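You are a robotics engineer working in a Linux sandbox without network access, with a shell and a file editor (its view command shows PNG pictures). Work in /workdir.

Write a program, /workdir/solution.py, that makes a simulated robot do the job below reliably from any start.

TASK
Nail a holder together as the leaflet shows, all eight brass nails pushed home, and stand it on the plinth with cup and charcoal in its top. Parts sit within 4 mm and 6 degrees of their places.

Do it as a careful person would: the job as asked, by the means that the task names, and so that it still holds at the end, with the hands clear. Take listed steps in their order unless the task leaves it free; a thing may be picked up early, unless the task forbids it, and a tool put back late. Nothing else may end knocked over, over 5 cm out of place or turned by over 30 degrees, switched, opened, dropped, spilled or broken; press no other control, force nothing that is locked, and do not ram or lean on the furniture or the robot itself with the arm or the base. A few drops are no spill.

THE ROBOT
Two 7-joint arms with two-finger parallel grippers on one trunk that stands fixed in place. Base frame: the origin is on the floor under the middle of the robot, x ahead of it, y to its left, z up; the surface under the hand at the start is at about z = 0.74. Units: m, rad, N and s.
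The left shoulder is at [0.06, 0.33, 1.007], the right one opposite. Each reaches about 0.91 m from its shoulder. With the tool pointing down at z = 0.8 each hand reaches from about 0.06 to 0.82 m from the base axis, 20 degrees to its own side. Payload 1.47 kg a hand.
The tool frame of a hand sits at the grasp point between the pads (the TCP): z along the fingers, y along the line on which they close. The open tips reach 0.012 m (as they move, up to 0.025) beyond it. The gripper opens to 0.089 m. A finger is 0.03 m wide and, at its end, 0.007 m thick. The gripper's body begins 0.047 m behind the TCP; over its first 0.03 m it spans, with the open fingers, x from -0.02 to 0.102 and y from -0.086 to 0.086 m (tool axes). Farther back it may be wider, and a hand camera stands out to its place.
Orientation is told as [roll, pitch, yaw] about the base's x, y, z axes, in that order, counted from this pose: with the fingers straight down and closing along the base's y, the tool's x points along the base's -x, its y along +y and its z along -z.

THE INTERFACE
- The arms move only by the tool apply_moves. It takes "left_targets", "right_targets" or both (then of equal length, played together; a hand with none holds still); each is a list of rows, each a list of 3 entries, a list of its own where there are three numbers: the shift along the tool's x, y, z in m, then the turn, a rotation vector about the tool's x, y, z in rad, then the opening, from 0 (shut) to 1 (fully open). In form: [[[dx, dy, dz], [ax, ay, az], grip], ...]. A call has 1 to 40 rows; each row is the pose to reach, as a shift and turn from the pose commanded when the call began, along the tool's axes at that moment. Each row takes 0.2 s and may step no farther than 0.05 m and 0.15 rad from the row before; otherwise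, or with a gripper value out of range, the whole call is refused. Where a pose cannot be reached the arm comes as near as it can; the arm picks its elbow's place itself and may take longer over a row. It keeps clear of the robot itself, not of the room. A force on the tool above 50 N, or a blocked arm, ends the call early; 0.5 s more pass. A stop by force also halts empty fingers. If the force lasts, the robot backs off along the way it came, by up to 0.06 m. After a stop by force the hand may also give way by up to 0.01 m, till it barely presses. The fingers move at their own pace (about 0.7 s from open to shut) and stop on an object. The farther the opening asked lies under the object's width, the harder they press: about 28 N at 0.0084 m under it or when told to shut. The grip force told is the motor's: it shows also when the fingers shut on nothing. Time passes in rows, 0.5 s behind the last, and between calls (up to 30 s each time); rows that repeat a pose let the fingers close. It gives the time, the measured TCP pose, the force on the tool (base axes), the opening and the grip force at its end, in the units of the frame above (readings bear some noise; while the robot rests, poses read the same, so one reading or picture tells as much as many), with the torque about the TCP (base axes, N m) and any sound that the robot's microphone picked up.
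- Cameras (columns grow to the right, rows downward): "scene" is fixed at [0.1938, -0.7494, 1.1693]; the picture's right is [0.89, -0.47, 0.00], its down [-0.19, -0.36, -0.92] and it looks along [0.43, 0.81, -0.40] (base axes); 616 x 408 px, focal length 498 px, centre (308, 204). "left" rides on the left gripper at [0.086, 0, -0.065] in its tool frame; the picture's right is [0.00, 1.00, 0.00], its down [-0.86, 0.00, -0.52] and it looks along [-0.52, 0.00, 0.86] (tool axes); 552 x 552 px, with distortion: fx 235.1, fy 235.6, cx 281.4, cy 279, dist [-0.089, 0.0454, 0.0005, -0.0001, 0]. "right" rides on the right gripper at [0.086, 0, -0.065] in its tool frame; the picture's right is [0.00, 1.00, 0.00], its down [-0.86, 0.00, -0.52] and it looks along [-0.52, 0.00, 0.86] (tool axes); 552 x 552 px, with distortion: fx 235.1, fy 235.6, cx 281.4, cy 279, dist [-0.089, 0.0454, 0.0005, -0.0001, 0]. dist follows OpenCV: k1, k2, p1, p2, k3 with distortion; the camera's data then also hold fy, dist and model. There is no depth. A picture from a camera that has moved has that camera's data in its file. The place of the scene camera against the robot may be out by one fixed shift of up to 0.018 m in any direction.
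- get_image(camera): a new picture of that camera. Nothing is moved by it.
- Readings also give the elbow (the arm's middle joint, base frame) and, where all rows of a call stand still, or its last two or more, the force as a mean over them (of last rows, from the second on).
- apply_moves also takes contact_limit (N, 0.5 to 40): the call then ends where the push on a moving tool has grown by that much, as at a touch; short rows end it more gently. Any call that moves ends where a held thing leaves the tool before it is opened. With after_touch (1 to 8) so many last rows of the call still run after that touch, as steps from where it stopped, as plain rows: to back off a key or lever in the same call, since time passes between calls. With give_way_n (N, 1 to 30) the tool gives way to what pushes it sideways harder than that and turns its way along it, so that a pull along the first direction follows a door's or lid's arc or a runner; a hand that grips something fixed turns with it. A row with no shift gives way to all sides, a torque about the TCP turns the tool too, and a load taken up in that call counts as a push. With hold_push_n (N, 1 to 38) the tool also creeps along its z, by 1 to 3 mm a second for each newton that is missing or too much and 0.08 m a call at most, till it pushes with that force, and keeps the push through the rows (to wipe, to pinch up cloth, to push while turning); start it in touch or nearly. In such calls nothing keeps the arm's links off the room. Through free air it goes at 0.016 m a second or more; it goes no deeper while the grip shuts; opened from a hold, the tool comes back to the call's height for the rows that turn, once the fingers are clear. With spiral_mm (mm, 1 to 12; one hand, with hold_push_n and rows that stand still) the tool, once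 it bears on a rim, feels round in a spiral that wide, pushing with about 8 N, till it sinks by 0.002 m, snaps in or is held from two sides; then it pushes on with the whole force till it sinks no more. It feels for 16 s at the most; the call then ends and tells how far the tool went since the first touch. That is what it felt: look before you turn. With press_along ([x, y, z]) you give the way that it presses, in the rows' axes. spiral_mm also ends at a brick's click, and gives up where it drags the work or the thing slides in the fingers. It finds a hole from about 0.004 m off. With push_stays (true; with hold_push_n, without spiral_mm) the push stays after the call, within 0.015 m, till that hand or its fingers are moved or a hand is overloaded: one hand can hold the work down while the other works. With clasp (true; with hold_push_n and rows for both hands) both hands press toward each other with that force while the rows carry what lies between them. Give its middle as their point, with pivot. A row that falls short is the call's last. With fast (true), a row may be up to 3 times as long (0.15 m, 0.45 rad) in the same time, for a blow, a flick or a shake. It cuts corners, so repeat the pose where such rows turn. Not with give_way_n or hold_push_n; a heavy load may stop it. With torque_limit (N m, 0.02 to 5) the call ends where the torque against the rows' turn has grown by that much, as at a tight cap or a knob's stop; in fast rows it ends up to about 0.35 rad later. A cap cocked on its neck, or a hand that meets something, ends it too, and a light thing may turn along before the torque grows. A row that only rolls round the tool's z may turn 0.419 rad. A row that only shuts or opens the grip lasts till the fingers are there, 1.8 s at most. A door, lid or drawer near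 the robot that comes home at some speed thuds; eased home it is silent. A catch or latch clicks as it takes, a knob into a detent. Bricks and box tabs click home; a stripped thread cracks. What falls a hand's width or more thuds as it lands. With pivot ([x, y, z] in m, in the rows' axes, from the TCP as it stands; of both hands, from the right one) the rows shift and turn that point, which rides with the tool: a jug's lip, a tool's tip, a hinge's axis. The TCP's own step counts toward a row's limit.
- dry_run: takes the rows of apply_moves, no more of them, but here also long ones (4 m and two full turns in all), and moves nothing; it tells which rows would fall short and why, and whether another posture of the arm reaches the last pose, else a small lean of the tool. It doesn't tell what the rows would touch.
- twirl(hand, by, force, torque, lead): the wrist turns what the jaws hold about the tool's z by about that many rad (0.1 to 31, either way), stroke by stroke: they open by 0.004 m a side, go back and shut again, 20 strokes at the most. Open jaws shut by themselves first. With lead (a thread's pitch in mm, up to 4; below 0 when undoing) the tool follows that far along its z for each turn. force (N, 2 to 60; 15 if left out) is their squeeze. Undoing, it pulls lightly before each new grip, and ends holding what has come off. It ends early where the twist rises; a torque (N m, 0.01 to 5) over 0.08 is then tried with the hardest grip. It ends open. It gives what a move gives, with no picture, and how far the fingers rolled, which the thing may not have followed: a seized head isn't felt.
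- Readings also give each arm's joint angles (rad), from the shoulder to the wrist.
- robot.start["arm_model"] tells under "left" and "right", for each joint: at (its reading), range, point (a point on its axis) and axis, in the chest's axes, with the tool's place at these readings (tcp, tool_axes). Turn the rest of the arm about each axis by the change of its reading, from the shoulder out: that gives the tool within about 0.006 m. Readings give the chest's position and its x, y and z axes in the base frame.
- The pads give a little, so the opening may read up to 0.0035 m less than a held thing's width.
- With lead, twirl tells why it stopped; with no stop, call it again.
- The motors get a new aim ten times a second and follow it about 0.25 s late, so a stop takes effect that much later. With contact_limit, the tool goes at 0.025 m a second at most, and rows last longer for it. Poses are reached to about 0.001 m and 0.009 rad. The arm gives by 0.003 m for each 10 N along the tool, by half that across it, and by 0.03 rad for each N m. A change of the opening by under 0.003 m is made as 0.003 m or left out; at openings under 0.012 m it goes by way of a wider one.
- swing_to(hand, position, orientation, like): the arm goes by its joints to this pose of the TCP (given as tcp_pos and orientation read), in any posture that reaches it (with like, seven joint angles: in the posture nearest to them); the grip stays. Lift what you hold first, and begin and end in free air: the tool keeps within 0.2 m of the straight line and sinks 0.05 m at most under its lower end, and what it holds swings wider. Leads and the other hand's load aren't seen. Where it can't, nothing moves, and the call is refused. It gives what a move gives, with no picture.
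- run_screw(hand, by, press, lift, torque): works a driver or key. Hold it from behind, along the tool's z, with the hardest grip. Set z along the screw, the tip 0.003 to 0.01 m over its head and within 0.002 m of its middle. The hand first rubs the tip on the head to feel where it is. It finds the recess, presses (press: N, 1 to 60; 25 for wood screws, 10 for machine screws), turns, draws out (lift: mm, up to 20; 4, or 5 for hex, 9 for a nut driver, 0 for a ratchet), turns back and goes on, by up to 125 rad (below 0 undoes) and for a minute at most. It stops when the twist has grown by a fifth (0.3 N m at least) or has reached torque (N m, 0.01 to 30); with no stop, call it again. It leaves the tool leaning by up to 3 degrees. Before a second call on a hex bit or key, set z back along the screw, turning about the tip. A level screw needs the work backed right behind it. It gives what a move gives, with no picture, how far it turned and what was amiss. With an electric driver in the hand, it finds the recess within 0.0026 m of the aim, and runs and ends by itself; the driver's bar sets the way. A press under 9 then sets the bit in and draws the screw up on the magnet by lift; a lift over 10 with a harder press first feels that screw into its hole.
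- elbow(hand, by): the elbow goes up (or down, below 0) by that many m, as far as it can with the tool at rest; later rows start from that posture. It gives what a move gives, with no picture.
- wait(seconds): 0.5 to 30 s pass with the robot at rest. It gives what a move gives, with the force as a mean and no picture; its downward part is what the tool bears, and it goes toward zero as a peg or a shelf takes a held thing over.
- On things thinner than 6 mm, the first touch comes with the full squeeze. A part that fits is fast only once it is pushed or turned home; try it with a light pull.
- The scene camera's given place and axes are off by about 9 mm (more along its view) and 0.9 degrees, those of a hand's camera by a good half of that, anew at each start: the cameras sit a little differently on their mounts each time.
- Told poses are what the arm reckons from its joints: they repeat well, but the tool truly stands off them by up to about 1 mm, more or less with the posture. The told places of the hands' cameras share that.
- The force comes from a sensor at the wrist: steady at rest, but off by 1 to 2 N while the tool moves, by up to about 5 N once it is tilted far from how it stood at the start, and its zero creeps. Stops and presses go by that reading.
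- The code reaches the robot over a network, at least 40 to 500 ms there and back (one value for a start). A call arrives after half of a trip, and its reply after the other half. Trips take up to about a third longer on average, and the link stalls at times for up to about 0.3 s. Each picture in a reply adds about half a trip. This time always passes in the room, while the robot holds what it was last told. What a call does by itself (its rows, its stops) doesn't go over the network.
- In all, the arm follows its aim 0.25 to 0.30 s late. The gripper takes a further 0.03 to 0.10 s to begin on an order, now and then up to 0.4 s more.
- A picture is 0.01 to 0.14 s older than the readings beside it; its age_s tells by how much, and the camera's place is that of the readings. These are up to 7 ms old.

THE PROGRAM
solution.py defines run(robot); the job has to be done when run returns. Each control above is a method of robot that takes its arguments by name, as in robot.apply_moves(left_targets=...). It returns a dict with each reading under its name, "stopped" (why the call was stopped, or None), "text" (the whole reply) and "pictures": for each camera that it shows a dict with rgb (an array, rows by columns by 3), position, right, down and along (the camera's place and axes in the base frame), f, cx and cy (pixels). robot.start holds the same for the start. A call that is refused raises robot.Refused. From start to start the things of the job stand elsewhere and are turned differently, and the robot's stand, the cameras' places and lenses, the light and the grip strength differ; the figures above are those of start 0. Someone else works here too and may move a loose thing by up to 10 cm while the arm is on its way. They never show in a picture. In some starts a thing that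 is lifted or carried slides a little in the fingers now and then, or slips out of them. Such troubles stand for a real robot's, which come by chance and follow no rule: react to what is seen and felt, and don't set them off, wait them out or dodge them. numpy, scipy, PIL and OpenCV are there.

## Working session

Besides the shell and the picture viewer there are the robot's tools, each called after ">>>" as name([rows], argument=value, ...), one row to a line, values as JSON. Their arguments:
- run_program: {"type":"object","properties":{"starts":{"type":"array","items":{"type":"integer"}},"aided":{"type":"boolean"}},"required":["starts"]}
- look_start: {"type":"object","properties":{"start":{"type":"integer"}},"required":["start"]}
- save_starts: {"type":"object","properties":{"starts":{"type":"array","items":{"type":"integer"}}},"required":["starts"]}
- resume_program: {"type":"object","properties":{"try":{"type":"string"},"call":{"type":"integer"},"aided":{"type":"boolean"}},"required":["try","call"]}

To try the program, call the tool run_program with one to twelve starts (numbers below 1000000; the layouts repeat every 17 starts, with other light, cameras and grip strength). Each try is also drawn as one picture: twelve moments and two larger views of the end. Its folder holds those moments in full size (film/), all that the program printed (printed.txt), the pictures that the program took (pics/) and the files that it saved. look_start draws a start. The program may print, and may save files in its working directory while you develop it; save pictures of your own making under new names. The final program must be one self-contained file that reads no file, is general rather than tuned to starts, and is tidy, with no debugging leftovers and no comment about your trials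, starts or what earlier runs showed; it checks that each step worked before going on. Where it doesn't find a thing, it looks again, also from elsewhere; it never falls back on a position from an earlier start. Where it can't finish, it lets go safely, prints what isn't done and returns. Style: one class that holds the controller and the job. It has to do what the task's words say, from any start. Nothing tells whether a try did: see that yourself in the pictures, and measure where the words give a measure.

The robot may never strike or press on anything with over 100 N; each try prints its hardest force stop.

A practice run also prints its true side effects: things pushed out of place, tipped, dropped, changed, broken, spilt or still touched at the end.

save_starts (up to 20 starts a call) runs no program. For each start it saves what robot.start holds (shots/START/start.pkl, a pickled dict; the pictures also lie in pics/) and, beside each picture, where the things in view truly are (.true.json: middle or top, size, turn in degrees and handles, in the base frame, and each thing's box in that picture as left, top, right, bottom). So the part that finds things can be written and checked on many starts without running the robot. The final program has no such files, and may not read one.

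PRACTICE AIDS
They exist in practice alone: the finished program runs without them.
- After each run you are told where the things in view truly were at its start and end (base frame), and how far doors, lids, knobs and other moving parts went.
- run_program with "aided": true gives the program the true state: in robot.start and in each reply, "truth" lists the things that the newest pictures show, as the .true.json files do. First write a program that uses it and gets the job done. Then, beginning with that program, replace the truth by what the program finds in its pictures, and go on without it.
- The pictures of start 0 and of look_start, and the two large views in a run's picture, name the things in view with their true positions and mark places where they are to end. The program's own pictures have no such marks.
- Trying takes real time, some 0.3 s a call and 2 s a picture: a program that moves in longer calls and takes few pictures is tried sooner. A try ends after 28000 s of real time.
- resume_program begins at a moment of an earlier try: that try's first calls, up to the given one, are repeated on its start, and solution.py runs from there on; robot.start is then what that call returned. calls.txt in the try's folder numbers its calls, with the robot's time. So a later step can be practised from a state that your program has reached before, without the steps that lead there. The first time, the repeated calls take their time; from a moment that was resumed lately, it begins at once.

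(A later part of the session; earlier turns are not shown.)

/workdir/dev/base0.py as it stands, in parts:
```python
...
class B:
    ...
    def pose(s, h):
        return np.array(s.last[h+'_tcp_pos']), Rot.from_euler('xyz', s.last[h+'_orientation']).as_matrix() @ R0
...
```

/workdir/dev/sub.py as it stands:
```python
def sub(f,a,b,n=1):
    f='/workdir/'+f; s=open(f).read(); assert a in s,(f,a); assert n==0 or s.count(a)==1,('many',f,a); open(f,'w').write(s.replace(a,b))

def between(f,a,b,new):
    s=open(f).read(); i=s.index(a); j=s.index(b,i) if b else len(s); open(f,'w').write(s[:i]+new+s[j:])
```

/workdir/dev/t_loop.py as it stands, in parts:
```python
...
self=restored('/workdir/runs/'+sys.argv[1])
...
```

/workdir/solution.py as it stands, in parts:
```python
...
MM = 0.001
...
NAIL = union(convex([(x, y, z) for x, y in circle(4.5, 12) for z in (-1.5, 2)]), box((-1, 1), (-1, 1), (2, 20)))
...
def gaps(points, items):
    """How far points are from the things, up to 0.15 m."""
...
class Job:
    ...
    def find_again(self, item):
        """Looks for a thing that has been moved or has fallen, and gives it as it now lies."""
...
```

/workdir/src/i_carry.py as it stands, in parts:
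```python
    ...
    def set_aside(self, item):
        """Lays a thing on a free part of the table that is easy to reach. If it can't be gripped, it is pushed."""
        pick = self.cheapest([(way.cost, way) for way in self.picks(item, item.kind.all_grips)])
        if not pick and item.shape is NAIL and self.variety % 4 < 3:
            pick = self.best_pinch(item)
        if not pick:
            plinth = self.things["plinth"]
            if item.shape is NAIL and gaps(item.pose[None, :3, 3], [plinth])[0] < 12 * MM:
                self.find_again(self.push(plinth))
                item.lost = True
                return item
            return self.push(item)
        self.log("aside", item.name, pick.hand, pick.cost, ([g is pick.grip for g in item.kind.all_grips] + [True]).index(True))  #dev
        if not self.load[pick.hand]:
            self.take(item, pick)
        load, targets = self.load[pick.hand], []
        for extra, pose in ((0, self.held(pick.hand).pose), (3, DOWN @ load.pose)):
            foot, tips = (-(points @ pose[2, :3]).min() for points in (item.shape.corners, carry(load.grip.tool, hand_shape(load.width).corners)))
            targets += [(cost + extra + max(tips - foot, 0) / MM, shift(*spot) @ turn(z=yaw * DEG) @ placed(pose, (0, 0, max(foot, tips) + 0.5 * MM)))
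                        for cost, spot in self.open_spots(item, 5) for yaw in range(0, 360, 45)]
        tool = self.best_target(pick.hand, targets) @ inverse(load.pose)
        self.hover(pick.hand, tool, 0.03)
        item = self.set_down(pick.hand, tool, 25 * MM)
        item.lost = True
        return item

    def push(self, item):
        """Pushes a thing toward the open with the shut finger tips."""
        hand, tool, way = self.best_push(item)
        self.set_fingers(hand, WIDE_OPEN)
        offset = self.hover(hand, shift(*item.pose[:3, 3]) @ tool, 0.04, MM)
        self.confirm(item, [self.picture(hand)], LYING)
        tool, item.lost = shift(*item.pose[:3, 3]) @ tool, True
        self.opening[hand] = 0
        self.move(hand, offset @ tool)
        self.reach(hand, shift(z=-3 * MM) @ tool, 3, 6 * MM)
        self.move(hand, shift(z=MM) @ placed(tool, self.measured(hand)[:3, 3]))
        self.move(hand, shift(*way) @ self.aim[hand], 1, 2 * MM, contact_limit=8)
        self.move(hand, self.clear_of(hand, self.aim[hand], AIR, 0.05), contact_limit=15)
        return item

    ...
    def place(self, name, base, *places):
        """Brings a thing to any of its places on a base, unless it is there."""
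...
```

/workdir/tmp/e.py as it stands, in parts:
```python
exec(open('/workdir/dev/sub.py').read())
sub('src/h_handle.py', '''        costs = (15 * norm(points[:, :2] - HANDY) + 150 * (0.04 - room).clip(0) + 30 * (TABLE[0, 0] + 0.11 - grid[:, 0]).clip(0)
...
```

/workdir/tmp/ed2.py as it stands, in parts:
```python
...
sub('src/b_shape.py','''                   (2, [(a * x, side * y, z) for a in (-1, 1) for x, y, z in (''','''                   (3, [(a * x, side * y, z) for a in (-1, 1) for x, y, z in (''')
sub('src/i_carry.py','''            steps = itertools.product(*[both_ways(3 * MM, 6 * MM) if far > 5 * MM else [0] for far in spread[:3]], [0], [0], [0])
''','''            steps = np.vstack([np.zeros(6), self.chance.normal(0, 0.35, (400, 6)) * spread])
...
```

```bash
cd /workdir && python3 - <<'EOF'
exec(open('/workdir/dev/sub.py').read())
sub('src/i_carry.py','''            plinth = self.things["plinth"]
            if item.shape is NAIL and gaps(item.pose[None, :3, 3], [plinth])[0] < 12 * MM:
                self.find_again(self.push(plinth))
                item.lost = True
                return item
            return self.push(item)
''','''            return self.dislodge(item)
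''')
sub('src/i_carry.py','''    def push(self, item):
''','''    def dislodge(self, item):
        """Pushes a thing out of a tight place. A nail at the foot of the plinth is freed by pushing that away."""
        plinth = self.things["plinth"]
        if item.shape is not NAIL or gaps(item.pose[None, :3, 3], [plinth])[0] > 12 * MM:
            return self.push(item)
        self.find_again(self.push(plinth))
        item.lost = True
        return item

    def push(self, item):
''')
EOF
python3 dev/build.py final && cp solution.py tmp/final_041.py && diff tmp/final_037.py solution.py | grep '^[<>]' | cut -c1-125; awk 'length>120' solution.py | wc -l; python3 dev/build.py dev/x_all.py
```

```text
built 2412
unused: []
unknown attrs: []
> import warnings
> def fit_loose_nail(patches, guesses, spread):
>     """The same for a nail that may point any way: once its head is found, the shank is swept round it.
> 
>     A shank that shows counts for more than one that would be hidden.
>     """
>     def merit(fit):
>         shown = sum((nail_cover(patch, fit[0], 0) > 0).sum() for patch in patches if patch)
>         return (fit[1] + 0.01 * (fit is first)) * shown ** 0.12
> 
>     first = fit_nail(patches, guesses, spread)
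>     head = shift(*carry(first[0], (0, 0, 0.7 * MM)))
>     sweep = [head @ turn(z=yaw * DEG) @ inverse(head) @ first[0] for yaw in range(12, 352, 4)]
>     return max([first] + [fit_nail(patches, sector, spread) for sector in np.array_split(sweep, 4)], key=merit)
> 
> 
<     """The sharpest patches round a spot, without the things that stand up beside it."""
>     """The sharpest patches round a spot, without the things that stand up beside it.
> 
>     They are all from one hand, as the two cameras may disagree by more than a shank's width.
>     """
<     patches = [patch_of(view, spot[None], 26 * MM, screens) for view in views if in_sight(view, spot[None], solids)[0]]
<     return sorted(filter(None, patches), key=lambda patch: patch.blur)[:4]
>     views, sets = [view for view in views if in_sight(view, spot[None], solids)[0]], []
>     for hand in OTHER:
>         patches = [patch_of(view, spot[None], 26 * MM, screens) for view in views if view.hand == hand]
>         sets.append(sorted(filter(None, patches), key=lambda patch: patch.blur)[:4])
>     return max(sets, key=lambda patches: sum(len(patch.rays) for patch in patches))
< def resting_nail(views, spot, solids, rests):
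> def resting_nail(views, spot, solids, rests, tilt=0):
<     return fit_nail(patches_at(views, spot, solids),
<                     guesses[room >= min(room.max(), -2 * MM)], [0.01, 0.01, 0, 0, 0, 0.5])
>     guesses = guesses[room >= min(room.max(), -2 * MM)]
>     return fit_loose_nail(patches_at(views, spot, solids), guesses, [0.01, 0.01, 0, tilt, tilt, 0.5])
<     fits = [resting_nail(views, spot, solids, rests) for rests in (LYING_NAILS, UPRIGHT_NAILS)]
>     fits = [resting_nail(views, spot, solids, LYING_NAILS), resting_nail(views, spot, solids, UPRIGHT_NAILS, 0.3)]
>         view.hand = hand
<         """The best way to catch a nail in a tight place, however it then sits in the fingers."""
>         """The best way to catch a nail in a tight place, however it then sits in the fingers.
> 
>         Its head should lie midway between them, as it rolls off when one finger comes first.
>         """
<             aside, _, depth = (carry(inverse(tool), head) - (0, 0, tip_reach(opening))) / MM
>             aside, off, depth = (carry(inverse(tool), head) - (0, 0, tip_reach(opening))) / MM
<                     + max(4.5 - cover, 0) ** 2 + 4 * (tool[:3, 1] @ item.pose[:3, 2]) ** 2
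>                     + max(4.5 - cover, 0) ** 2 + 0.4 * abs(off) + 4 * (tool[:3, 1] @ item.pose[:3, 2]) ** 2
<             bounds = [(-0.15, 0.15), (-0.7, 0.7), (yaw, yaw + 0.8), (-0.016, 0.016), (-0.4, 0.4), (0.012, 0.036)]
>             bounds = [(-0.15, 0.15), (-0.7, 0.7), (yaw, yaw + 0.8), (-0.016, 0.016), (-0.4, 0.4), (0.012, 0.044)]
<             touch = gaps(body - np.linspace(0, way, 20)[:, None], [hand_at(shift(z=-2 * MM) @ tool, 0)]).min(1)
<             shove = way * np.maximum.accumulate(touch < 0).mean()
>             touch = gaps(body - np.linspace(0, way, 20)[:, None], [hand_at(shift(z=-2 * MM) @ tool, 0)])
>             shove = way * np.maximum.accumulate(touch[:, heavy].min(1) < 0).mean()
<             return (squeeze(min(clearance(tools, 0, others).min(), 2 * touch[0]))
>             return (squeeze(min(clearance(tools, 0, others).min(), 2 * touch[0].min()))
<                     + 6 * abs(numbers[4]) / item.size + 300 * max(0.035 - norm(shove), 0) + 20 * (not shove.any())
<                     + 300 * (0.03 - free).clip(0).mean() + (-free).clip(0).sum() / MM
>                     + 6 * abs(numbers[4]) / item.size + 300 * abs(0.035 - norm(shove)) + 20 * (not shove.any())
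>                     + (0.03 - free).clip(0) @ (80, 80, 200) + (-free).clip(0).sum() / MM
<             return (self.plan(hand, [shift(z=0.07) @ tools[0], *tools[::8]])[0]
<                     if clearance(tools, 0, others).min() > 0 else np.inf)
>             astray = norm((middle + way)[:2] - HANDY) > max(norm(middle[:2] - HANDY), 0.42)
>             if astray or clearance(tools, 0, others).min() < 0:
>                 return np.inf
>             return self.plan(hand, [shift(z=0.07) @ tools[0], *tools[::8]])[0]
>         heavy = norm(body) < (1.5 * HEAD_RADIUS if item.shape is NAIL else np.inf)
<             pose, agreement = fit_nail(patches, [nudged(item.pose, step, frame) for step in steps], spread, frame)
>             fit = fit_loose_nail if item.name in self.things else functools.partial(fit_nail, frame=frame)
>             pose, agreement = fit(patches, [nudged(item.pose, step, frame) for step in steps], spread)
<             return self.push(item)
>             return self.dislodge(item)
>     def dislodge(self, item):
>         """Pushes a thing out of a tight place. A nail at the foot of the plinth is freed by pushing that away."""
>         plinth = self.things["plinth"]
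>         if item.shape is not NAIL or gaps(item.pose[None, :3, 3], [plinth])[0] > 12 * MM:
>             return self.push(item)
>         self.find_again(self.push(plinth))
>         item.lost = True
>         return item
> 
>     def bring_near(self, name):
>         """Lays a thing in the open beforehand if it will be hard to get at with the holder on the plinth."""
>         if name in self.things:
>             self.check(name)
>             item = self.things[name]
>             self.note("foreseen", HOLDER, self.things["plinth"].pose @ ON_PLINTH)
>             easy = self.picks(item, item.kind.grips)
>             del self.things["foreseen"]
>             if not easy and self.picks(item, item.kind.all_grips):
>                 self.find_again(self.set_aside(item))
> 
>                 ("", self.bring_near, "cup"),
>     warnings.filterwarnings("ignore", "Gimbal lock")
0
built 2415
unused: []
unknown attrs: []
```

>>> run_program(starts=[267,284,238,239,240,241,242,243,244,245,248,249], aided=false)

```text
start 267: the program ran to its end; ended at 2384 s after 1215 calls; force stops 0; side effects: none; picture: runs/041_start267/film.png
truly, at the start (base frame, m): small plinth middle [0.742, -0.065, 0.76], turned 16.0 degrees; drilled side panel middle [0.61, 0.378, 0.78], turned -105.0 degrees; drilled side panel middle [0.564, 0.391, 0.78], turned -105.0 degrees; drilled keyhole panel middle [0.744, 0.429, 0.764], turned -172.0 degrees; drilled keyhole panel middle [0.727, 0.553, 0.764], turned -172.0 degrees; tin cup middle [0.9, -0.221, 0.76], turned 8.0 degrees; charcoal tablet middle [0.757, -0.245, 0.748], turned -87.0 degrees; brass dome nail middle [0.617, 0.206, 0.744], turned 39.0 degrees; brass dome nail middle [0.549, -0.018, 0.744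], turned 116.0 degrees; brass dome nail middle [0.6, 0.051, 0.744], turned 69.0 degrees; brass dome nail middle [0.644, -0.006, 0.744], turned 154.0 degrees; brass dome nail middle [0.583, 0.135, 0.744], turned 27.0 degrees; brass dome nail middle [0.643, -0.239, 0.744], turned 26.0 degrees; brass dome nail middle [0.56, 0.082, 0.744], turned 174.0 degrees; nail block middle [0.612, -0.12, 0.746], turned -90.0 degrees; slotted block middle [0.587, 0.384, 0.754], turned -105.0 degrees
truly, at the end (base frame, m): small plinth middle [0.741, -0.066, 0.76], turned 16.0 degrees; drilled side panel middle [0.75, -0.102, 0.835], turned 106.0 degrees; drilled side panel middle [0.73, -0.03, 0.835], turned -74.0 degrees; drilled keyhole panel middle [0.709, -0.075, 0.836], turned 16.0 degrees; drilled keyhole panel middle [0.771, -0.057, 0.836], turned -164.0 degrees; tin cup middle [0.741, -0.067, 0.884], turned -163.0 degrees; charcoal tablet middle [0.742, -0.067, 0.876], turned -100.0 degrees; brass dome nail middle [0.697, -0.035, 0.885], turned -137.0 degrees; brass dome nail middle [0.724, -0.105, 0.785], turned 107.0 degrees; brass dome nail middle [0.705, -0.041, 0.785], turned 106.0 degrees; brass dome nail middle [0.72, -0.115, 0.885], turned 107.0 degrees; slotted block middle [0.587, 0.384, 0.754], turned -105.0 degrees; nail block middle [0.611, -0.12, 0.746], turned -90.0 degrees; panel rest middle [0.736, 0.489, 0.75], turned -82.0 degrees
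T#324 the fallen nail 10 slipped out of the left hand
T#362 the right hand missed the fallen nail 11
T#613 the nail 3 slipped out of the right hand
T#852 the nail 2 slipped out of the left hand
T#1139 the holder slipped out of the left hand
The holder is nailed together and stands on the plinth with cup and charcoal.
real 3952 cpu 738

start 284: the program ran to its end; ended at 1791 s after 881 calls; force stops 0; side effects: none; picture: runs/041_start284/film.png
truly, at the start (base frame, m): small plinth middle [0.742, -0.065, 0.76], turned 16.0 degrees; drilled side panel middle [0.61, 0.378, 0.78], turned -105.0 degrees; drilled side panel middle [0.564, 0.391, 0.78], turned -105.0 degrees; drilled keyhole panel middle [0.744, 0.429, 0.764], turned -172.0 degrees; drilled keyhole panel middle [0.727, 0.553, 0.764], turned -172.0 degrees; tin cup middle [0.9, -0.221, 0.76], turned 8.0 degrees; charcoal tablet middle [0.757, -0.245, 0.748], turned -87.0 degrees; nail block middle [0.612, -0.12, 0.746], turned -90.0 degrees
truly, at the end (base frame, m): small plinth middle [0.742, -0.065, 0.76], turned 17.0 degrees; drilled side panel middle [0.753, -0.101, 0.835], turned 106.0 degrees; drilled side panel middle [0.732, -0.03, 0.835], turned -73.0 degrees; drilled keyhole panel middle [0.711, -0.075, 0.836], turned 16.0 degrees; drilled keyhole panel middle [0.773, -0.057, 0.836], turned -164.0 degrees; tin cup middle [0.743, -0.066, 0.884], turned 16.0 degrees; charcoal tablet middle [0.743, -0.066, 0.876], turned -100.0 degrees; brass dome nail middle [0.699, -0.035, 0.885], turned 122.0 degrees; brass dome nail middle [0.722, -0.114, 0.885], turned -50.0 degrees; brass dome nail middle [0.726, -0.105, 0.785], turned 105.0 degrees; brass dome nail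 middle [0.707, -0.041, 0.785], turned 107.0 degrees; slotted block middle [0.587, 0.384, 0.754], turned -105.0 degrees; nail block middle [0.612, -0.12, 0.746], turned -90.0 degrees; panel rest middle [0.736, 0.489, 0.75], turned -82.0 degrees
T#258 the fallen nail 9 lies otherwise than it seemed
T#264 the fallen nail 9 lies otherwise than it seemed
The holder is nailed together and stands on the plinth with cup and charcoal.
real 3272 cpu 429

start 238: the program ran to its end; ended at 1239 s after 659 calls; force stops 1, the hardest at 50 N; side effects: none; picture: runs/041_start238/film.png
truly, at the start (base frame, m): small plinth middle [0.582, -0.112, 0.76], turned -143.0 degrees; drilled side panel middle [0.465, 0.355, 0.78], turned -90.0 degrees; drilled side panel middle [0.417, 0.355, 0.78], turned -90.0 degrees; drilled keyhole panel middle [0.603, 0.369, 0.764], turned 173.0 degrees; drilled keyhole panel middle [0.618, 0.493, 0.764], turned 173.0 degrees; tin cup middle [0.433, -0.009, 0.76], turned 56.0 degrees; charcoal tablet middle [0.487, -0.308, 0.748], turned 15.0 degrees; brass dome nail middle [0.419, -0.34, 0.744], turned 139.0 degrees; brass dome nail middle [0.769, -0.264, 0.744], turned -87.0 degrees; brass dome nail middle [0.659, -0.259, 0.744], turned 104.0 degrees; brass dome nail middle [0.396, 0.097, 0.744], turned -157.0 degrees; brass dome nail middle [0.663, -0.347, 0.744], turned -26.0 degrees; brass dome nail middle [0.427, 0.167, 0.744], turned 12.0 degrees; brass dome nail middle [0.605, -0.25, 0.744], turned -136.0 degrees; nail block middle [0.462, -0.17, 0.746], turned -90.0 degrees; slotted block middle [0.441, 0.355, 0.754], turned -90.0 degrees
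truly, at the end (base frame, m): small plinth middle [0.582, -0.112, 0.76], turned -143.0 degrees; drilled side panel middle [0.603, -0.142, 0.835], turned 126.0 degrees; drilled side panel middle [0.559, -0.082, 0.835], turned -53.0 degrees; drilled keyhole panel middle [0.555, -0.131, 0.836], turned 37.0 degrees; drilled keyhole panel middle [0.607, -0.093, 0.836], turned -143.0 degrees; tin cup middle [0.581, -0.112, 0.884], turned 37.0 degrees; brass dome nail middle [0.58, -0.165, 0.885], turned -54.0 degrees; brass dome nail middle [0.53, -0.099, 0.885], turned -52.0 degrees; brass dome nail middle [0.54, -0.101, 0.785], turned -52.0 degrees; brass dome nail middle [0.58, -0.155, 0.785], turned -55.0 degrees; slotted block middle [0.441, 0.355, 0.754], turned -90.0 degrees; nail block middle [0.462, -0.17, 0.746], turned -90.0 degrees; panel rest middle [0.61, 0.429, 0.75], turned -97.0 degrees; leaflet middle [0.79, 0.081, 0.873], turned -90.0 degrees
The holder is nailed together and stands on the plinth with cup and charcoal.
real 2274 cpu 182

start 239: the program ran to its end; ended at 1359 s after 754 calls; force stops 0; side effects: none; picture: runs/041_start239/film.png
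truly, at the start (base frame, m): small plinth middle [0.607, -0.075, 0.76], turned -90.0 degrees; drilled side panel middle [0.441, 0.482, 0.78], turned -88.0 degrees; drilled side panel middle [0.393, 0.48, 0.78], turned -88.0 degrees; drilled keyhole panel middle [0.702, 0.436, 0.764], turned -152.0 degrees; drilled keyhole panel middle [0.642, 0.546, 0.764], turned -152.0 degrees; tin cup middle [0.574, -0.222, 0.76], turned 88.0 degrees; charcoal tablet middle [0.461, -0.275, 0.748], turned -50.0 degrees; brass dome nail middle [0.4, 0.079, 0.744], turned -108.0 degrees; brass dome nail middle [0.522, -0.311, 0.744], turned 138.0 degrees; brass dome nail middle [0.524, -0.069, 0.744], turned -119.0 degrees; brass dome nail middle [0.388, -0.226, 0.744], turned -62.0 degrees; brass dome nail middle [0.393, 0.031, 0.744], turned -4.0 degrees; brass dome nail middle [0.468, 0.051, 0.744], turned -33.0 degrees; nail block middle [0.462, -0.12, 0.746], turned -90.0 degrees; leaflet middle [0.798, 0.123, 0.873], turned -91.0 degrees
truly, at the end (base frame, m): small plinth middle [0.607, -0.075, 0.76], turned -90.0 degrees; drilled side panel middle [0.571, -0.075, 0.835], turned -1.0 degrees; drilled keyhole panel middle [0.608, -0.043, 0.836], turned -91.0 degrees; drilled keyhole panel middle [0.608, -0.107, 0.836], turned 89.0 degrees; tin cup middle [0.609, -0.076, 0.884], turned 89.0 degrees; charcoal tablet middle [0.61, -0.076, 0.876], turned -101.0 degrees; brass dome nail middle [0.575, -0.048, 0.785], turned 178.0 degrees; brass dome nail middle [0.65, -0.043, 0.885], turned 129.0 degrees; brass dome nail middle [0.642, -0.049, 0.785], turned 179.0 degrees; brass dome nail middle [0.567, -0.042, 0.885], turned -11.0 degrees; brass dome nail middle [0.574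, -0.101, 0.785], turned -1.0 degrees; brass dome nail middle [0.641, -0.102, 0.785], turned -173.0 degrees; slotted block middle [0.417, 0.481, 0.754], turned -89.0 degrees; nail block middle [0.462, -0.12, 0.746], turned -90.0 degrees; panel rest middle [0.673, 0.489, 0.75], turned -62.0 degrees; leaflet middle [0.798, 0.123, 0.873], turned -91.0 degrees
The holder is nailed together and stands on the plinth with cup and charcoal.
real 2479 cpu 226

start 240: the program ran to its end; ended at 6358 s after 3145 calls; force stops 0; side effects: hj nail6 on the floor; picture: runs/041_start240/film.png
truly, at the start (base frame, m): small plinth middle [0.564, -0.067, 0.76], turned -80.0 degrees; drilled side panel middle [0.412, 0.458, 0.78], turned -72.0 degrees; drilled side panel middle [0.366, 0.443, 0.78], turned -72.0 degrees; drilled keyhole panel middle [0.55, 0.413, 0.764], turned 180.0 degrees; drilled keyhole panel middle [0.55, 0.538, 0.764], turned 180.0 degrees; tin cup middle [0.633, -0.209, 0.76], turned 63.0 degrees; charcoal tablet middle [0.546, -0.2, 0.748], turned -102.0 degrees; brass dome nail middle [0.521, -0.263, 0.744], turned 100.0 degrees; brass dome nail middle [0.423, -0.254, 0.744], turned 9.0 degrees; brass dome nail middle [0.384, 0.086, 0.744], turned 111.0 degrees; brass dome nail middle [0.476, -0.147, 0.744], turned -92.0 degrees; brass dome nail middle [0.345, 0.03, 0.744], turned 135.0 degrees; nail block middle [0.412, -0.12, 0.746], turned -90.0 degrees; slotted block middle [0.389, 0.451, 0.754], turned -72.0 degrees; leaflet middle [0.753, 0.157, 0.873], turned -90.0 degrees
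truly, at the end (base frame, m): small plinth middle [0.564, -0.068, 0.76], turned -81.0 degrees; drilled side panel middle [0.534, 0.133, 0.801], turned -175.0 degrees; drilled side panel middle [0.534, 0.058, 0.801], turned 176.0 degrees; drilled keyhole panel middle [0.534, 0.096, 0.833], turned -180.0 degrees; drilled keyhole panel middle [0.534, 0.095, 0.769], turned -180.0 degrees; tin cup middle [0.633, -0.209, 0.76], turned 63.0 degrees; charcoal tablet middle [0.546, -0.2, 0.748], turned -102.0 degrees; brass dome nail middle [0.484, 0.129, 0.828], turned -107.0 degrees; brass dome nail middle [0.484, 0.062, 0.828], turned -53.0 degrees; slotted block middle [0.389, 0.45, 0.754], turned -73.0 degrees; nail block middle [0.412, -0.12, 0.746], turned -90.0 degrees; panel rest middle [0.55, 0.473, 0.75], turned -90.0 degrees; leaflet middle [0.754, 0.155, 0.873], turned -90.0 degrees
T#85 the left hand met something
T#195 the left hand met something
T#231 the left hand met something
T#525 the left hand met something
T#644 the left hand met something
T#722 the right hand met something
T#984 there is no way to hold the fallen nail 30
T#1325 the nail 7 slipped out of the right hand
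T#1477 the fallen nail 32 slipped out of the left hand
T#1604 a nail isn't to be seen
T#1706 a nail isn't to be seen
T#1821 a nail isn't to be seen
T#1942 a nail isn't to be seen
T#2091 a nail isn't to be seen
T#2237 a nail isn't to be seen
T#2387 a nail isn't to be seen
T#2552 a nail isn't to be seen
T#2733 a nail isn't to be seen
T#2923 a nail isn't to be seen
T#3141 a nail isn't to be seen
Stopped because a nail isn't to be seen. Not done: push nail 4 home in keyhole panel 2; stand the holder on the plinth; hang the cup in the holder; lay the charcoal in the cup
real 8042 cpu 2809

start 241: the program ran to its end; ended at 1605 s after 850 calls; force stops 0; side effects: none; picture: runs/041_start241/film.png
truly, at the start (base frame, m): small plinth middle [0.663, -0.139, 0.76], turned 70.0 degrees; drilled side panel middle [0.515, 0.335, 0.78], turned -74.0 degrees; drilled side panel middle [0.469, 0.322, 0.78], turned -74.0 degrees; drilled keyhole panel middle [0.642, 0.291, 0.764], turned 179.0 degrees; drilled keyhole panel middle [0.644, 0.416, 0.764], turned 179.0 degrees; tin cup middle [0.669, -0.343, 0.76], turned 102.0 degrees; charcoal tablet middle [0.576, -0.337, 0.748], turned 176.0 degrees; brass dome nail middle [0.436, -0.114, 0.744], turned -171.0 degrees; brass dome nail middle [0.433, -0.318, 0.744], turned -173.0 degrees; brass dome nail middle [0.457, -0.171, 0.744], turned 82.0 degrees; brass dome nail middle [0.595, -0.278, 0.744], turned 109.0 degrees; brass dome nail middle [0.478, 0.081, 0.744], turned -156.0 degrees; brass dome nail middle [0.458, -0.213, 0.744], turned -114.0 degrees; slotted block middle [0.492, 0.329, 0.754], turned -74.0 degrees; nail block middle [0.512, -0.22, 0.746], turned -90.0 degrees; panel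 rest middle [0.643, 0.351, 0.75], turned -91.0 degrees
truly, at the end (base frame, m): small plinth middle [0.663, -0.139, 0.76], turned 70.0 degrees; drilled side panel middle [0.697, -0.151, 0.835], turned 161.0 degrees; drilled keyhole panel middle [0.652, -0.17, 0.836], turned 71.0 degrees; drilled keyhole panel middle [0.673, -0.109, 0.836], turned -109.0 degrees; tin cup middle [0.663, -0.139, 0.884], turned 70.0 degrees; charcoal tablet middle [0.663, -0.139, 0.876], turned 104.0 degrees; brass dome nail middle [0.685, -0.175, 0.785], turned -20.0 degrees; brass dome nail middle [0.613, -0.156, 0.885], turned -8.0 degrees; brass dome nail middle [0.622, -0.153, 0.785], turned 160.0 degrees; brass dome nail middle [0.69, -0.184, 0.885], turned 172.0 degrees; slotted block middle [0.491, 0.329, 0.754], turned -74.0 degrees; nail block middle [0.512, -0.22, 0.746], turned -90.0 degrees; panel rest middle [0.643, 0.351, 0.75], turned -91.0 degrees
T#87 the right hand missed the nail 8
The holder is nailed together and stands on the plinth with cup and charcoal.
real 2644 cpu 290

start 242: the program ran to its end; ended at 3612 s after 1903 calls; force stops 0; side effects: none; picture: runs/041_start242/film.png
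truly, at the start (base frame, m): small plinth middle [0.305, 0.037, 0.76], turned -8.0 degrees; drilled side panel middle [0.359, 0.286, 0.78], turned -99.0 degrees; drilled side panel middle [0.312, 0.294, 0.78], turned -99.0 degrees; drilled keyhole panel middle [0.498, 0.289, 0.764], turned 179.0 degrees; drilled keyhole panel middle [0.5, 0.414, 0.764], turned 179.0 degrees; tin cup middle [0.602, -0.26, 0.76], turned -100.0 degrees; charcoal tablet middle [0.302, -0.4, 0.748], turned -149.0 degrees; brass dome nail middle [0.527, -0.173, 0.744], turned -132.0 degrees; brass dome nail middle [0.291, -0.293, 0.744], turned -16.0 degrees; brass dome nail middle [0.533, -0.225, 0.744], turned 133.0 degrees; brass dome nail middle [0.47, -0.223, 0.744], turned 168.0 degrees; brass dome nail middle [0.441, -0.168, 0.744], turned -63.0 degrees; brass dome nail middle [0.441, -0.268, 0.744], turned 112.0 degrees; leaflet middle [0.699, 0.044, 0.873], turned -89.0 degrees; nail block middle [0.362, -0.27, 0.746], turned -90.0 degrees; slotted block middle [0.335, 0.29, 0.754], turned -99.0 degrees
truly, at the end (base frame, m): small plinth middle [0.305, 0.037, 0.76], turned -9.0 degrees; drilled side panel middle [0.298, 0.0, 0.835], turned 81.0 degrees; drilled side panel middle [0.31, 0.074, 0.835], turned -99.0 degrees; drilled keyhole panel middle [0.272, 0.042, 0.836], turned -9.0 degrees; drilled keyhole panel middle [0.336, 0.032, 0.836], turned 171.0 degrees; tin cup middle [0.305, 0.038, 0.884], turned 170.0 degrees; charcoal tablet middle [0.305, 0.039, 0.876], turned -147.0 degrees; brass dome nail middle [0.33, -0.009, 0.885], turned 80.0 degrees; brass dome nail middle [0.343, 0.073, 0.885], turned 80.0 degrees; slotted block middle [0.335, 0.29, 0.754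], turned -99.0 degrees; nail block middle [0.362, -0.27, 0.746], turned -90.0 degrees; panel rest middle [0.499, 0.348, 0.75], turned -91.0 degrees; leaflet middle [0.699, 0.044, 0.873], turned -89.0 degrees; brass thumb nut middle [0.48, 0.65, 0.747], turned -90.0 degrees; short slat middle [0.352, 0.66, 0.753], turned 0.0 degrees; brass thumb nut middle [0.545, 0.65, 0.747], turned -90.0 degrees
truly, parts that move: light switch turns from -8 (shut) to 8 (open) degrees: 8 at the start, 8 to 8 on the way, 8 at the end
T#150 the nail 5 slipped out of the left hand
T#515 the left hand met something
T#557 the left hand met something
T#594 the right hand met something
T#670 the right hand met something
T#978 the nail 4 slipped out of the right hand
T#1125 a nail isn't to be seen
T#1232 a nail isn't to be seen
T#1343 a nail isn't to be seen
T#1397 the left hand met something
T#1634 a nail isn't to be seen
T#1705 a nail leans too much in the fingers
T#1835 the right arm finds no free way
T#1843 the cup slipped out of the right hand
The holder is nailed together and stands on the plinth with cup and charcoal.
real 4636 cpu 804

start 243: the program ran to its end; ended at 1300 s after 718 calls; force stops 0; side effects: none; picture: runs/041_start243/film.png
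truly, at the start (base frame, m): small plinth middle [0.504, -0.115, 0.76], turned 163.0 degrees; drilled side panel middle [0.352, 0.428, 0.78], turned -81.0 degrees; drilled side panel middle [0.304, 0.421, 0.78], turned -81.0 degrees; drilled keyhole panel middle [0.474, 0.342, 0.764], turned 180.0 degrees; drilled keyhole panel middle [0.475, 0.467, 0.764], turned 180.0 degrees; tin cup middle [0.49, -0.268, 0.76], turned -102.0 degrees; charcoal tablet middle [0.566, -0.285, 0.748], turned 1.0 degrees; brass dome nail middle [0.336, -0.018, 0.744], turned 91.0 degrees; brass dome nail middle [0.281, 0.126, 0.744], turned -56.0 degrees; brass dome nail middle [0.29, -0.113, 0.744], turned 168.0 degrees; brass dome nail middle [0.288, 0.015, 0.744], turned -150.0 degrees; brass dome nail middle [0.337, -0.072, 0.744], turned 64.0 degrees; brass dome nail middle [0.355, -0.322, 0.744], turned 171.0 degrees; brass dome nail middle [0.381, -0.107, 0.744], turned 59.0 degrees; nail block middle [0.361, -0.243, 0.746], turned -90.0 degrees; leaflet middle [0.694, 0.096, 0.873], turned -92.0 degrees
truly, at the end (base frame, m): small plinth middle [0.504, -0.115, 0.76], turned 163.0 degrees; drilled side panel middle [0.515, -0.077, 0.836], turned -107.0 degrees; drilled side panel middle [0.494, -0.149, 0.835], turned 73.0 degrees; drilled keyhole panel middle [0.535, -0.123, 0.836], turned 163.0 degrees; drilled keyhole panel middle [0.474, -0.104, 0.836], turned -17.0 degrees; tin cup middle [0.504, -0.113, 0.884], turned -16.0 degrees; charcoal tablet middle [0.506, -0.114, 0.876], turned 107.0 degrees; brass dome nail middle [0.548, -0.083, 0.886], turned -108.0 degrees; brass dome nail middle [0.52, -0.153, 0.785], turned 74.0 degrees; brass dome nail middle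 [0.461, -0.144, 0.885], turned -107.0 degrees; brass dome nail middle [0.524, -0.163, 0.885], turned -118.0 degrees; brass dome nail middle [0.539, -0.089, 0.786], turned 73.0 degrees; nail block middle [0.36, -0.239, 0.746], turned -91.0 degrees; panel rest middle [0.475, 0.402, 0.75], turned -90.0 degrees; slotted block middle [0.328, 0.424, 0.754], turned -82.0 degrees; leaflet middle [0.694, 0.096, 0.873], turned -92.0 degrees
The holder is nailed together and stands on the plinth with cup and charcoal.
real 2458 cpu 241

start 244: the program ran to its end; ended at 1499 s after 717 calls; force stops 0; side effects: none; picture: runs/041_start244/film.png
truly, at the start (base frame, m): small plinth middle [0.435, -0.163, 0.76], turned -102.0 degrees; drilled side panel middle [0.301, 0.376, 0.78], turned -105.0 degrees; drilled side panel middle [0.255, 0.388, 0.78], turned -105.0 degrees; drilled keyhole panel middle [0.439, 0.306, 0.764], turned -180.0 degrees; drilled keyhole panel middle [0.438, 0.431, 0.764], turned -180.0 degrees; tin cup middle [0.443, -0.294, 0.76], turned -149.0 degrees; charcoal tablet middle [0.274, -0.036, 0.748], turned -171.0 degrees; brass dome nail middle [0.229, -0.036, 0.744], turned 139.0 degrees; brass dome nail middle [0.28, -0.381, 0.744], turned 114.0 degrees; brass dome nail middle [0.619, -0.268, 0.744], turned 135.0 degrees; brass dome nail middle [0.315, -0.332, 0.744], turned 86.0 degrees; brass dome nail middle [0.247, 0.079, 0.744], turned -152.0 degrees; brass dome nail middle [0.264, 0.039, 0.744], turned 52.0 degrees; brass dome nail middle [0.299, -0.119, 0.744], turned 6.0 degrees; brass dome nail middle [0.366, -0.433, 0.744], turned -115.0 degrees; leaflet middle [0.648, 0.046, 0.873], turned -91.0 degrees
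truly, at the end (base frame, m): small plinth middle [0.435, -0.163, 0.76], turned -102.0 degrees; drilled side panel middle [0.472, -0.171, 0.835], turned 168.0 degrees; drilled side panel middle [0.399, -0.156, 0.835], turned -12.0 degrees; drilled keyhole panel middle [0.429, -0.195, 0.836], turned 78.0 degrees; drilled keyhole panel middle [0.442, -0.132, 0.836], turned -102.0 degrees; tin cup middle [0.435, -0.164, 0.884], turned -102.0 degrees; charcoal tablet middle [0.435, -0.165, 0.876], turned 104.0 degrees; brass dome nail middle [0.388, -0.187, 0.885], turned -81.0 degrees; brass dome nail middle [0.397, -0.183, 0.785], turned -12.0 degrees; brass dome nail middle [0.469, -0.204, 0.885], turned -11.0 degrees; brass dome nail middle [0.482, -0.14, 0.885], turned 167.0 degrees; panel rest middle [0.439, 0.366, 0.75], turned -90.0 degrees; nail block middle [0.312, -0.22, 0.746], turned -90.0 degrees; slotted block middle [0.278, 0.382, 0.754], turned -105.0 degrees; leaflet middle [0.648, 0.046, 0.873], turned -91.0 degrees
T#420 the nail 4 slipped out of the left hand
T#560 the nail 1 isn't where it was
The holder is nailed together and stands on the plinth with cup and charcoal.
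real 2576 cpu 291

start 245: the program ran to its end; ended at 1537 s after 767 calls; force stops 0; side effects: none; picture: runs/041_start245/film.png
truly, at the start (base frame, m): small plinth middle [0.554, -0.366, 0.76], turned 125.0 degrees; drilled side panel middle [0.335, 0.212, 0.78], turned -90.0 degrees; drilled side panel middle [0.287, 0.211, 0.78], turned -90.0 degrees; drilled keyhole panel middle [0.531, 0.297, 0.764], turned -179.0 degrees; drilled keyhole panel middle [0.529, 0.422, 0.764], turned -179.0 degrees; tin cup middle [0.31, -0.447, 0.76], turned -51.0 degrees; charcoal tablet middle [0.305, -0.149, 0.748], turned -34.0 degrees; brass dome nail middle [0.333, -0.028, 0.744], turned 120.0 degrees; brass dome nail middle [0.444, -0.348, 0.744], turned -159.0 degrees; brass dome nail middle [0.434, -0.407, 0.744], turned 148.0 degrees; brass dome nail middle [0.282, -0.205, 0.744], turned 149.0 degrees; brass dome nail middle [0.459, -0.247, 0.744], turned 76.0 degrees; brass dome nail middle [0.346, 0.036, 0.744], turned -70.0 degrees; brass dome nail middle [0.557, -0.265, 0.744], turned -73.0 degrees; brass dome nail middle [0.504, -0.27, 0.744], turned 52.0 degrees; nail block middle [0.362, -0.27, 0.746], turned -90.0 degrees
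truly, at the end (base frame, m): small plinth middle [0.554, -0.366, 0.76], turned 125.0 degrees; drilled side panel middle [0.524, -0.387, 0.835], turned 35.0 degrees; drilled side panel middle [0.585, -0.345, 0.835], turned -145.0 degrees; drilled keyhole panel middle [0.536, -0.34, 0.836], turned -55.0 degrees; drilled keyhole panel middle [0.572, -0.393, 0.836], turned 125.0 degrees; tin cup middle [0.556, -0.365, 0.884], turned -55.0 degrees; charcoal tablet middle [0.556, -0.365, 0.876], turned -52.0 degrees; brass dome nail middle [0.566, -0.326, 0.785], turned -145.0 degrees; brass dome nail middle [0.502, -0.363, 0.885], turned -149.0 degrees; brass dome nail middle [0.57, -0.316, 0.885], turned 19.0 degrees; brass dome nail middle [0.512, -0.363, 0.785], turned 36.0 degrees; panel rest middle [0.53, 0.357, 0.75], turned -89.0 degrees; slotted block middle [0.31, 0.212, 0.754], turned -90.0 degrees; nail block middle [0.362, -0.27, 0.746], turned -90.0 degrees; brass thumb nut middle [0.48, 0.65, 0.747], turned -90.0 degrees; leaflet middle [0.697, -0.001, 0.873], turned -90.0 degrees
T#166 the nail 5 slipped out of the left hand
T#302 the nail 8 isn't where it was
The holder is nailed together and stands on the plinth with cup and charcoal.
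real 2671 cpu 249

start 248: the program ran to its end; ended at 1224 s after 702 calls; force stops 0; side effects: none; picture: runs/041_start248/film.png
truly, at the start (base frame, m): small plinth middle [0.576, -0.227, 0.76], turned -96.0 degrees; drilled side panel middle [0.47, 0.322, 0.78], turned -98.0 degrees; drilled side panel middle [0.423, 0.328, 0.78], turned -98.0 degrees; drilled keyhole panel middle [0.628, 0.295, 0.764], turned -169.0 degrees; drilled keyhole panel middle [0.603, 0.417, 0.764], turned -169.0 degrees; tin cup middle [0.566, -0.368, 0.76], turned -112.0 degrees; charcoal tablet middle [0.413, -0.065, 0.748], turned 28.0 degrees; brass dome nail middle [0.555, -0.468, 0.744], turned -173.0 degrees; brass dome nail middle [0.42, -0.01, 0.744], turned 172.0 degrees; nail block middle [0.462, -0.27, 0.746], turned -90.0 degrees; slotted block middle [0.447, 0.325, 0.754], turned -98.0 degrees
truly, at the end (base frame, m): small plinth middle [0.576, -0.227, 0.76], turned -96.0 degrees; drilled side panel middle [0.612, -0.231, 0.835], turned 175.0 degrees; drilled side panel middle [0.538, -0.224, 0.835], turned -5.0 degrees; drilled keyhole panel middle [0.572, -0.259, 0.836], turned 85.0 degrees; drilled keyhole panel middle [0.578, -0.196, 0.836], turned -95.0 degrees; tin cup middle [0.575, -0.228, 0.884], turned -95.0 degrees; charcoal tablet middle [0.576, -0.227, 0.876], turned 30.0 degrees; brass dome nail middle [0.606, -0.257, 0.785], turned -6.0 degrees; brass dome nail middle [0.613, -0.264, 0.885], turned 147.0 degrees; brass dome nail middle [0.54, -0.251, 0.785], turned -5.0 degrees; brass dome nail middle [0.531, -0.256, 0.885], turned 118.0 degrees; slotted block middle [0.446, 0.325, 0.754], turned -99.0 degrees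; nail block middle [0.462, -0.27, 0.746], turned -90.0 degrees; panel rest middle [0.616, 0.353, 0.75], turned -79.0 degrees; leaflet middle [0.796, -0.01, 0.873], turned -90.0 degrees; short slat middle [0.452, 0.66, 0.753], turned 0.0 degrees
truly, parts that move: light switch turns from -8 (shut) to 8 (open) degrees: 8 at the start, 8 to 8 on the way, 8 at the end
T#494 the left hand missed the nail 8
The holder is nailed together and stands on the plinth with cup and charcoal.
real 2265 cpu 183

start 249: the program ran to its end; ended at 1271 s after 722 calls; force stops 0; side effects: none; picture: runs/041_start249/film.png
truly, at the start (base frame, m): small plinth middle [0.622, -0.12, 0.76], turned -68.0 degrees; drilled side panel middle [0.455, 0.367, 0.78], turned -74.0 degrees; drilled side panel middle [0.409, 0.354, 0.78], turned -74.0 degrees; drilled keyhole panel middle [0.661, 0.369, 0.764], turned 177.0 degrees; drilled keyhole panel middle [0.667, 0.494, 0.764], turned 177.0 degrees; tin cup middle [0.764, -0.303, 0.76], turned -80.0 degrees; charcoal tablet middle [0.551, -0.22, 0.748], turned -46.0 degrees; brass dome nail middle [0.508, -0.304, 0.744], turned -155.0 degrees; brass dome nail middle [0.437, -0.298, 0.744], turned -67.0 degrees; brass dome nail middle [0.451, -0.05, 0.744], turned 160.0 degrees; brass dome nail middle [0.621, -0.334, 0.744], turned -76.0 degrees; brass dome nail middle [0.513, -0.042, 0.744], turned 134.0 degrees; brass dome nail middle [0.394, -0.017, 0.744], turned 137.0 degrees; brass dome nail middle [0.394, -0.055, 0.744], turned -99.0 degrees; brass dome nail middle [0.668, -0.254, 0.744], turned 112.0 degrees; slotted block middle [0.432, 0.361, 0.754], turned -74.0 degrees
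truly, at the end (base frame, m): small plinth middle [0.623, -0.12, 0.76], turned -68.0 degrees; drilled side panel middle [0.658, -0.106, 0.835], turned -158.0 degrees; drilled side panel middle [0.589, -0.134, 0.835], turned 22.0 degrees; drilled keyhole panel middle [0.636, -0.15, 0.836], turned 112.0 degrees; drilled keyhole panel middle [0.612, -0.09, 0.836], turned -68.0 degrees; tin cup middle [0.625, -0.121, 0.884], turned -68.0 degrees; charcoal tablet middle [0.625, -0.121, 0.876], turned -25.0 degrees; brass dome nail middle [0.603, -0.157, 0.785], turned 23.0 degrees; brass dome nail middle [0.598, -0.166, 0.885], turned -152.0 degrees; brass dome nail middle [0.674, -0.135, 0.885], turned 20.0 degrees; slotted block middle [0.432, 0.361, 0.754], turned -74.0 degrees; nail block middle [0.462, -0.17, 0.746], turned -90.0 degrees; panel rest middle [0.664, 0.429, 0.75], turned -93.0 degrees; leaflet middle [0.796, 0.09, 0.873], turned -90.0 degrees
T#39 the side panel 1 doesn't come to rest where it should
T#560 the nail 2 slipped out of the right hand
The holder is nailed together and stands on the plinth with cup and charcoal.
real 2245 cpu 187
```

```bash
cd /workdir && ls && ls runs | tail -15 && wc -l src/*.py solution.py tmp/final_041.py && cat dev/G dev/L
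```

```text
dev
pics
runs
shots
solution.py
src
start0
tmp
039_start63
039_start80
040_start233
041_start238
041_start239
041_start240
041_start241
041_start242
041_start243
041_start244
041_start245
041_start248
041_start249
041_start267
041_start284
   175 src/a_math.py
   151 src/b_shape.py
   141 src/c_parts.py
   242 src/d_view.py
   105 src/e_fallen.py
   178 src/e_nail.py
   141 src/e_ways.py
   419 src/f_job.py
   137 src/g_find.py
   179 src/h_handle.py
   269 src/i_carry.py
   219 src/j_work.py
  2415 solution.py
  2412 tmp/final_041.py
  7183 total
#!/bin/bash
# summary lines: G run from to width
awk -v a=${2:-0} -v b=${3:-9999} '{n=substr($1,2)+0} n>=a && n<=b' /workdir/runs/$1/log.txt | grep -v "  \. \|STATE" | sed 's/ by \[/ by[/; s/\([0-9]\.[0-9][0-9]\)[0-9]*/\1/g' | cut -c1-${4:-150}
#!/bin/bash
awk -v a=$2 -v b=$3 '{n=substr($1,2)+0; if(n>=a&&n<=b)print}' /workdir/runs/$1/log.txt | sed 's/it found no way there; nothing moved//; s/   \. / /' | sed "s/the force on the tool changed by as much as was asked/CONTACT/; s/; the commanded pose.*//" | cut -c1-${4:-210}
```

```bash
cd /workdir && cat runs/041_start240/printed.txt | cut -c1-200 | grep -n -i -E "met|slip|fail|no way|isn't|not done|push|pinch" | head -80
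```

```text
1:T#85 the left hand met something
2:T#195 the left hand met something
3:T#231 the left hand met something
4:T#525 the left hand met something
5:T#644 the left hand met something
6:T#722 the right hand met something
7:T#984 there is no way to hold the fallen nail 30
8:T#1325 the nail 7 slipped out of the right hand
9:T#1477 the fallen nail 32 slipped out of the left hand
10:T#1604 a nail isn't to be seen
11:T#1706 a nail isn't to be seen
12:T#1821 a nail isn't to be seen
13:T#1942 a nail isn't to be seen
14:T#2091 a nail isn't to be seen
15:T#2237 a nail isn't to be seen
16:T#2387 a nail isn't to be seen
17:T#2552 a nail isn't to be seen
18:T#2733 a nail isn't to be seen
19:T#2923 a nail isn't to be seen
20:T#3141 a nail isn't to be seen
21:Stopped because a nail isn't to be seen. Not done: push nail 4 home in keyhole panel 2; stand the holder on the plinth; hang the cup in the holder; lay the charcoal in the cup
```

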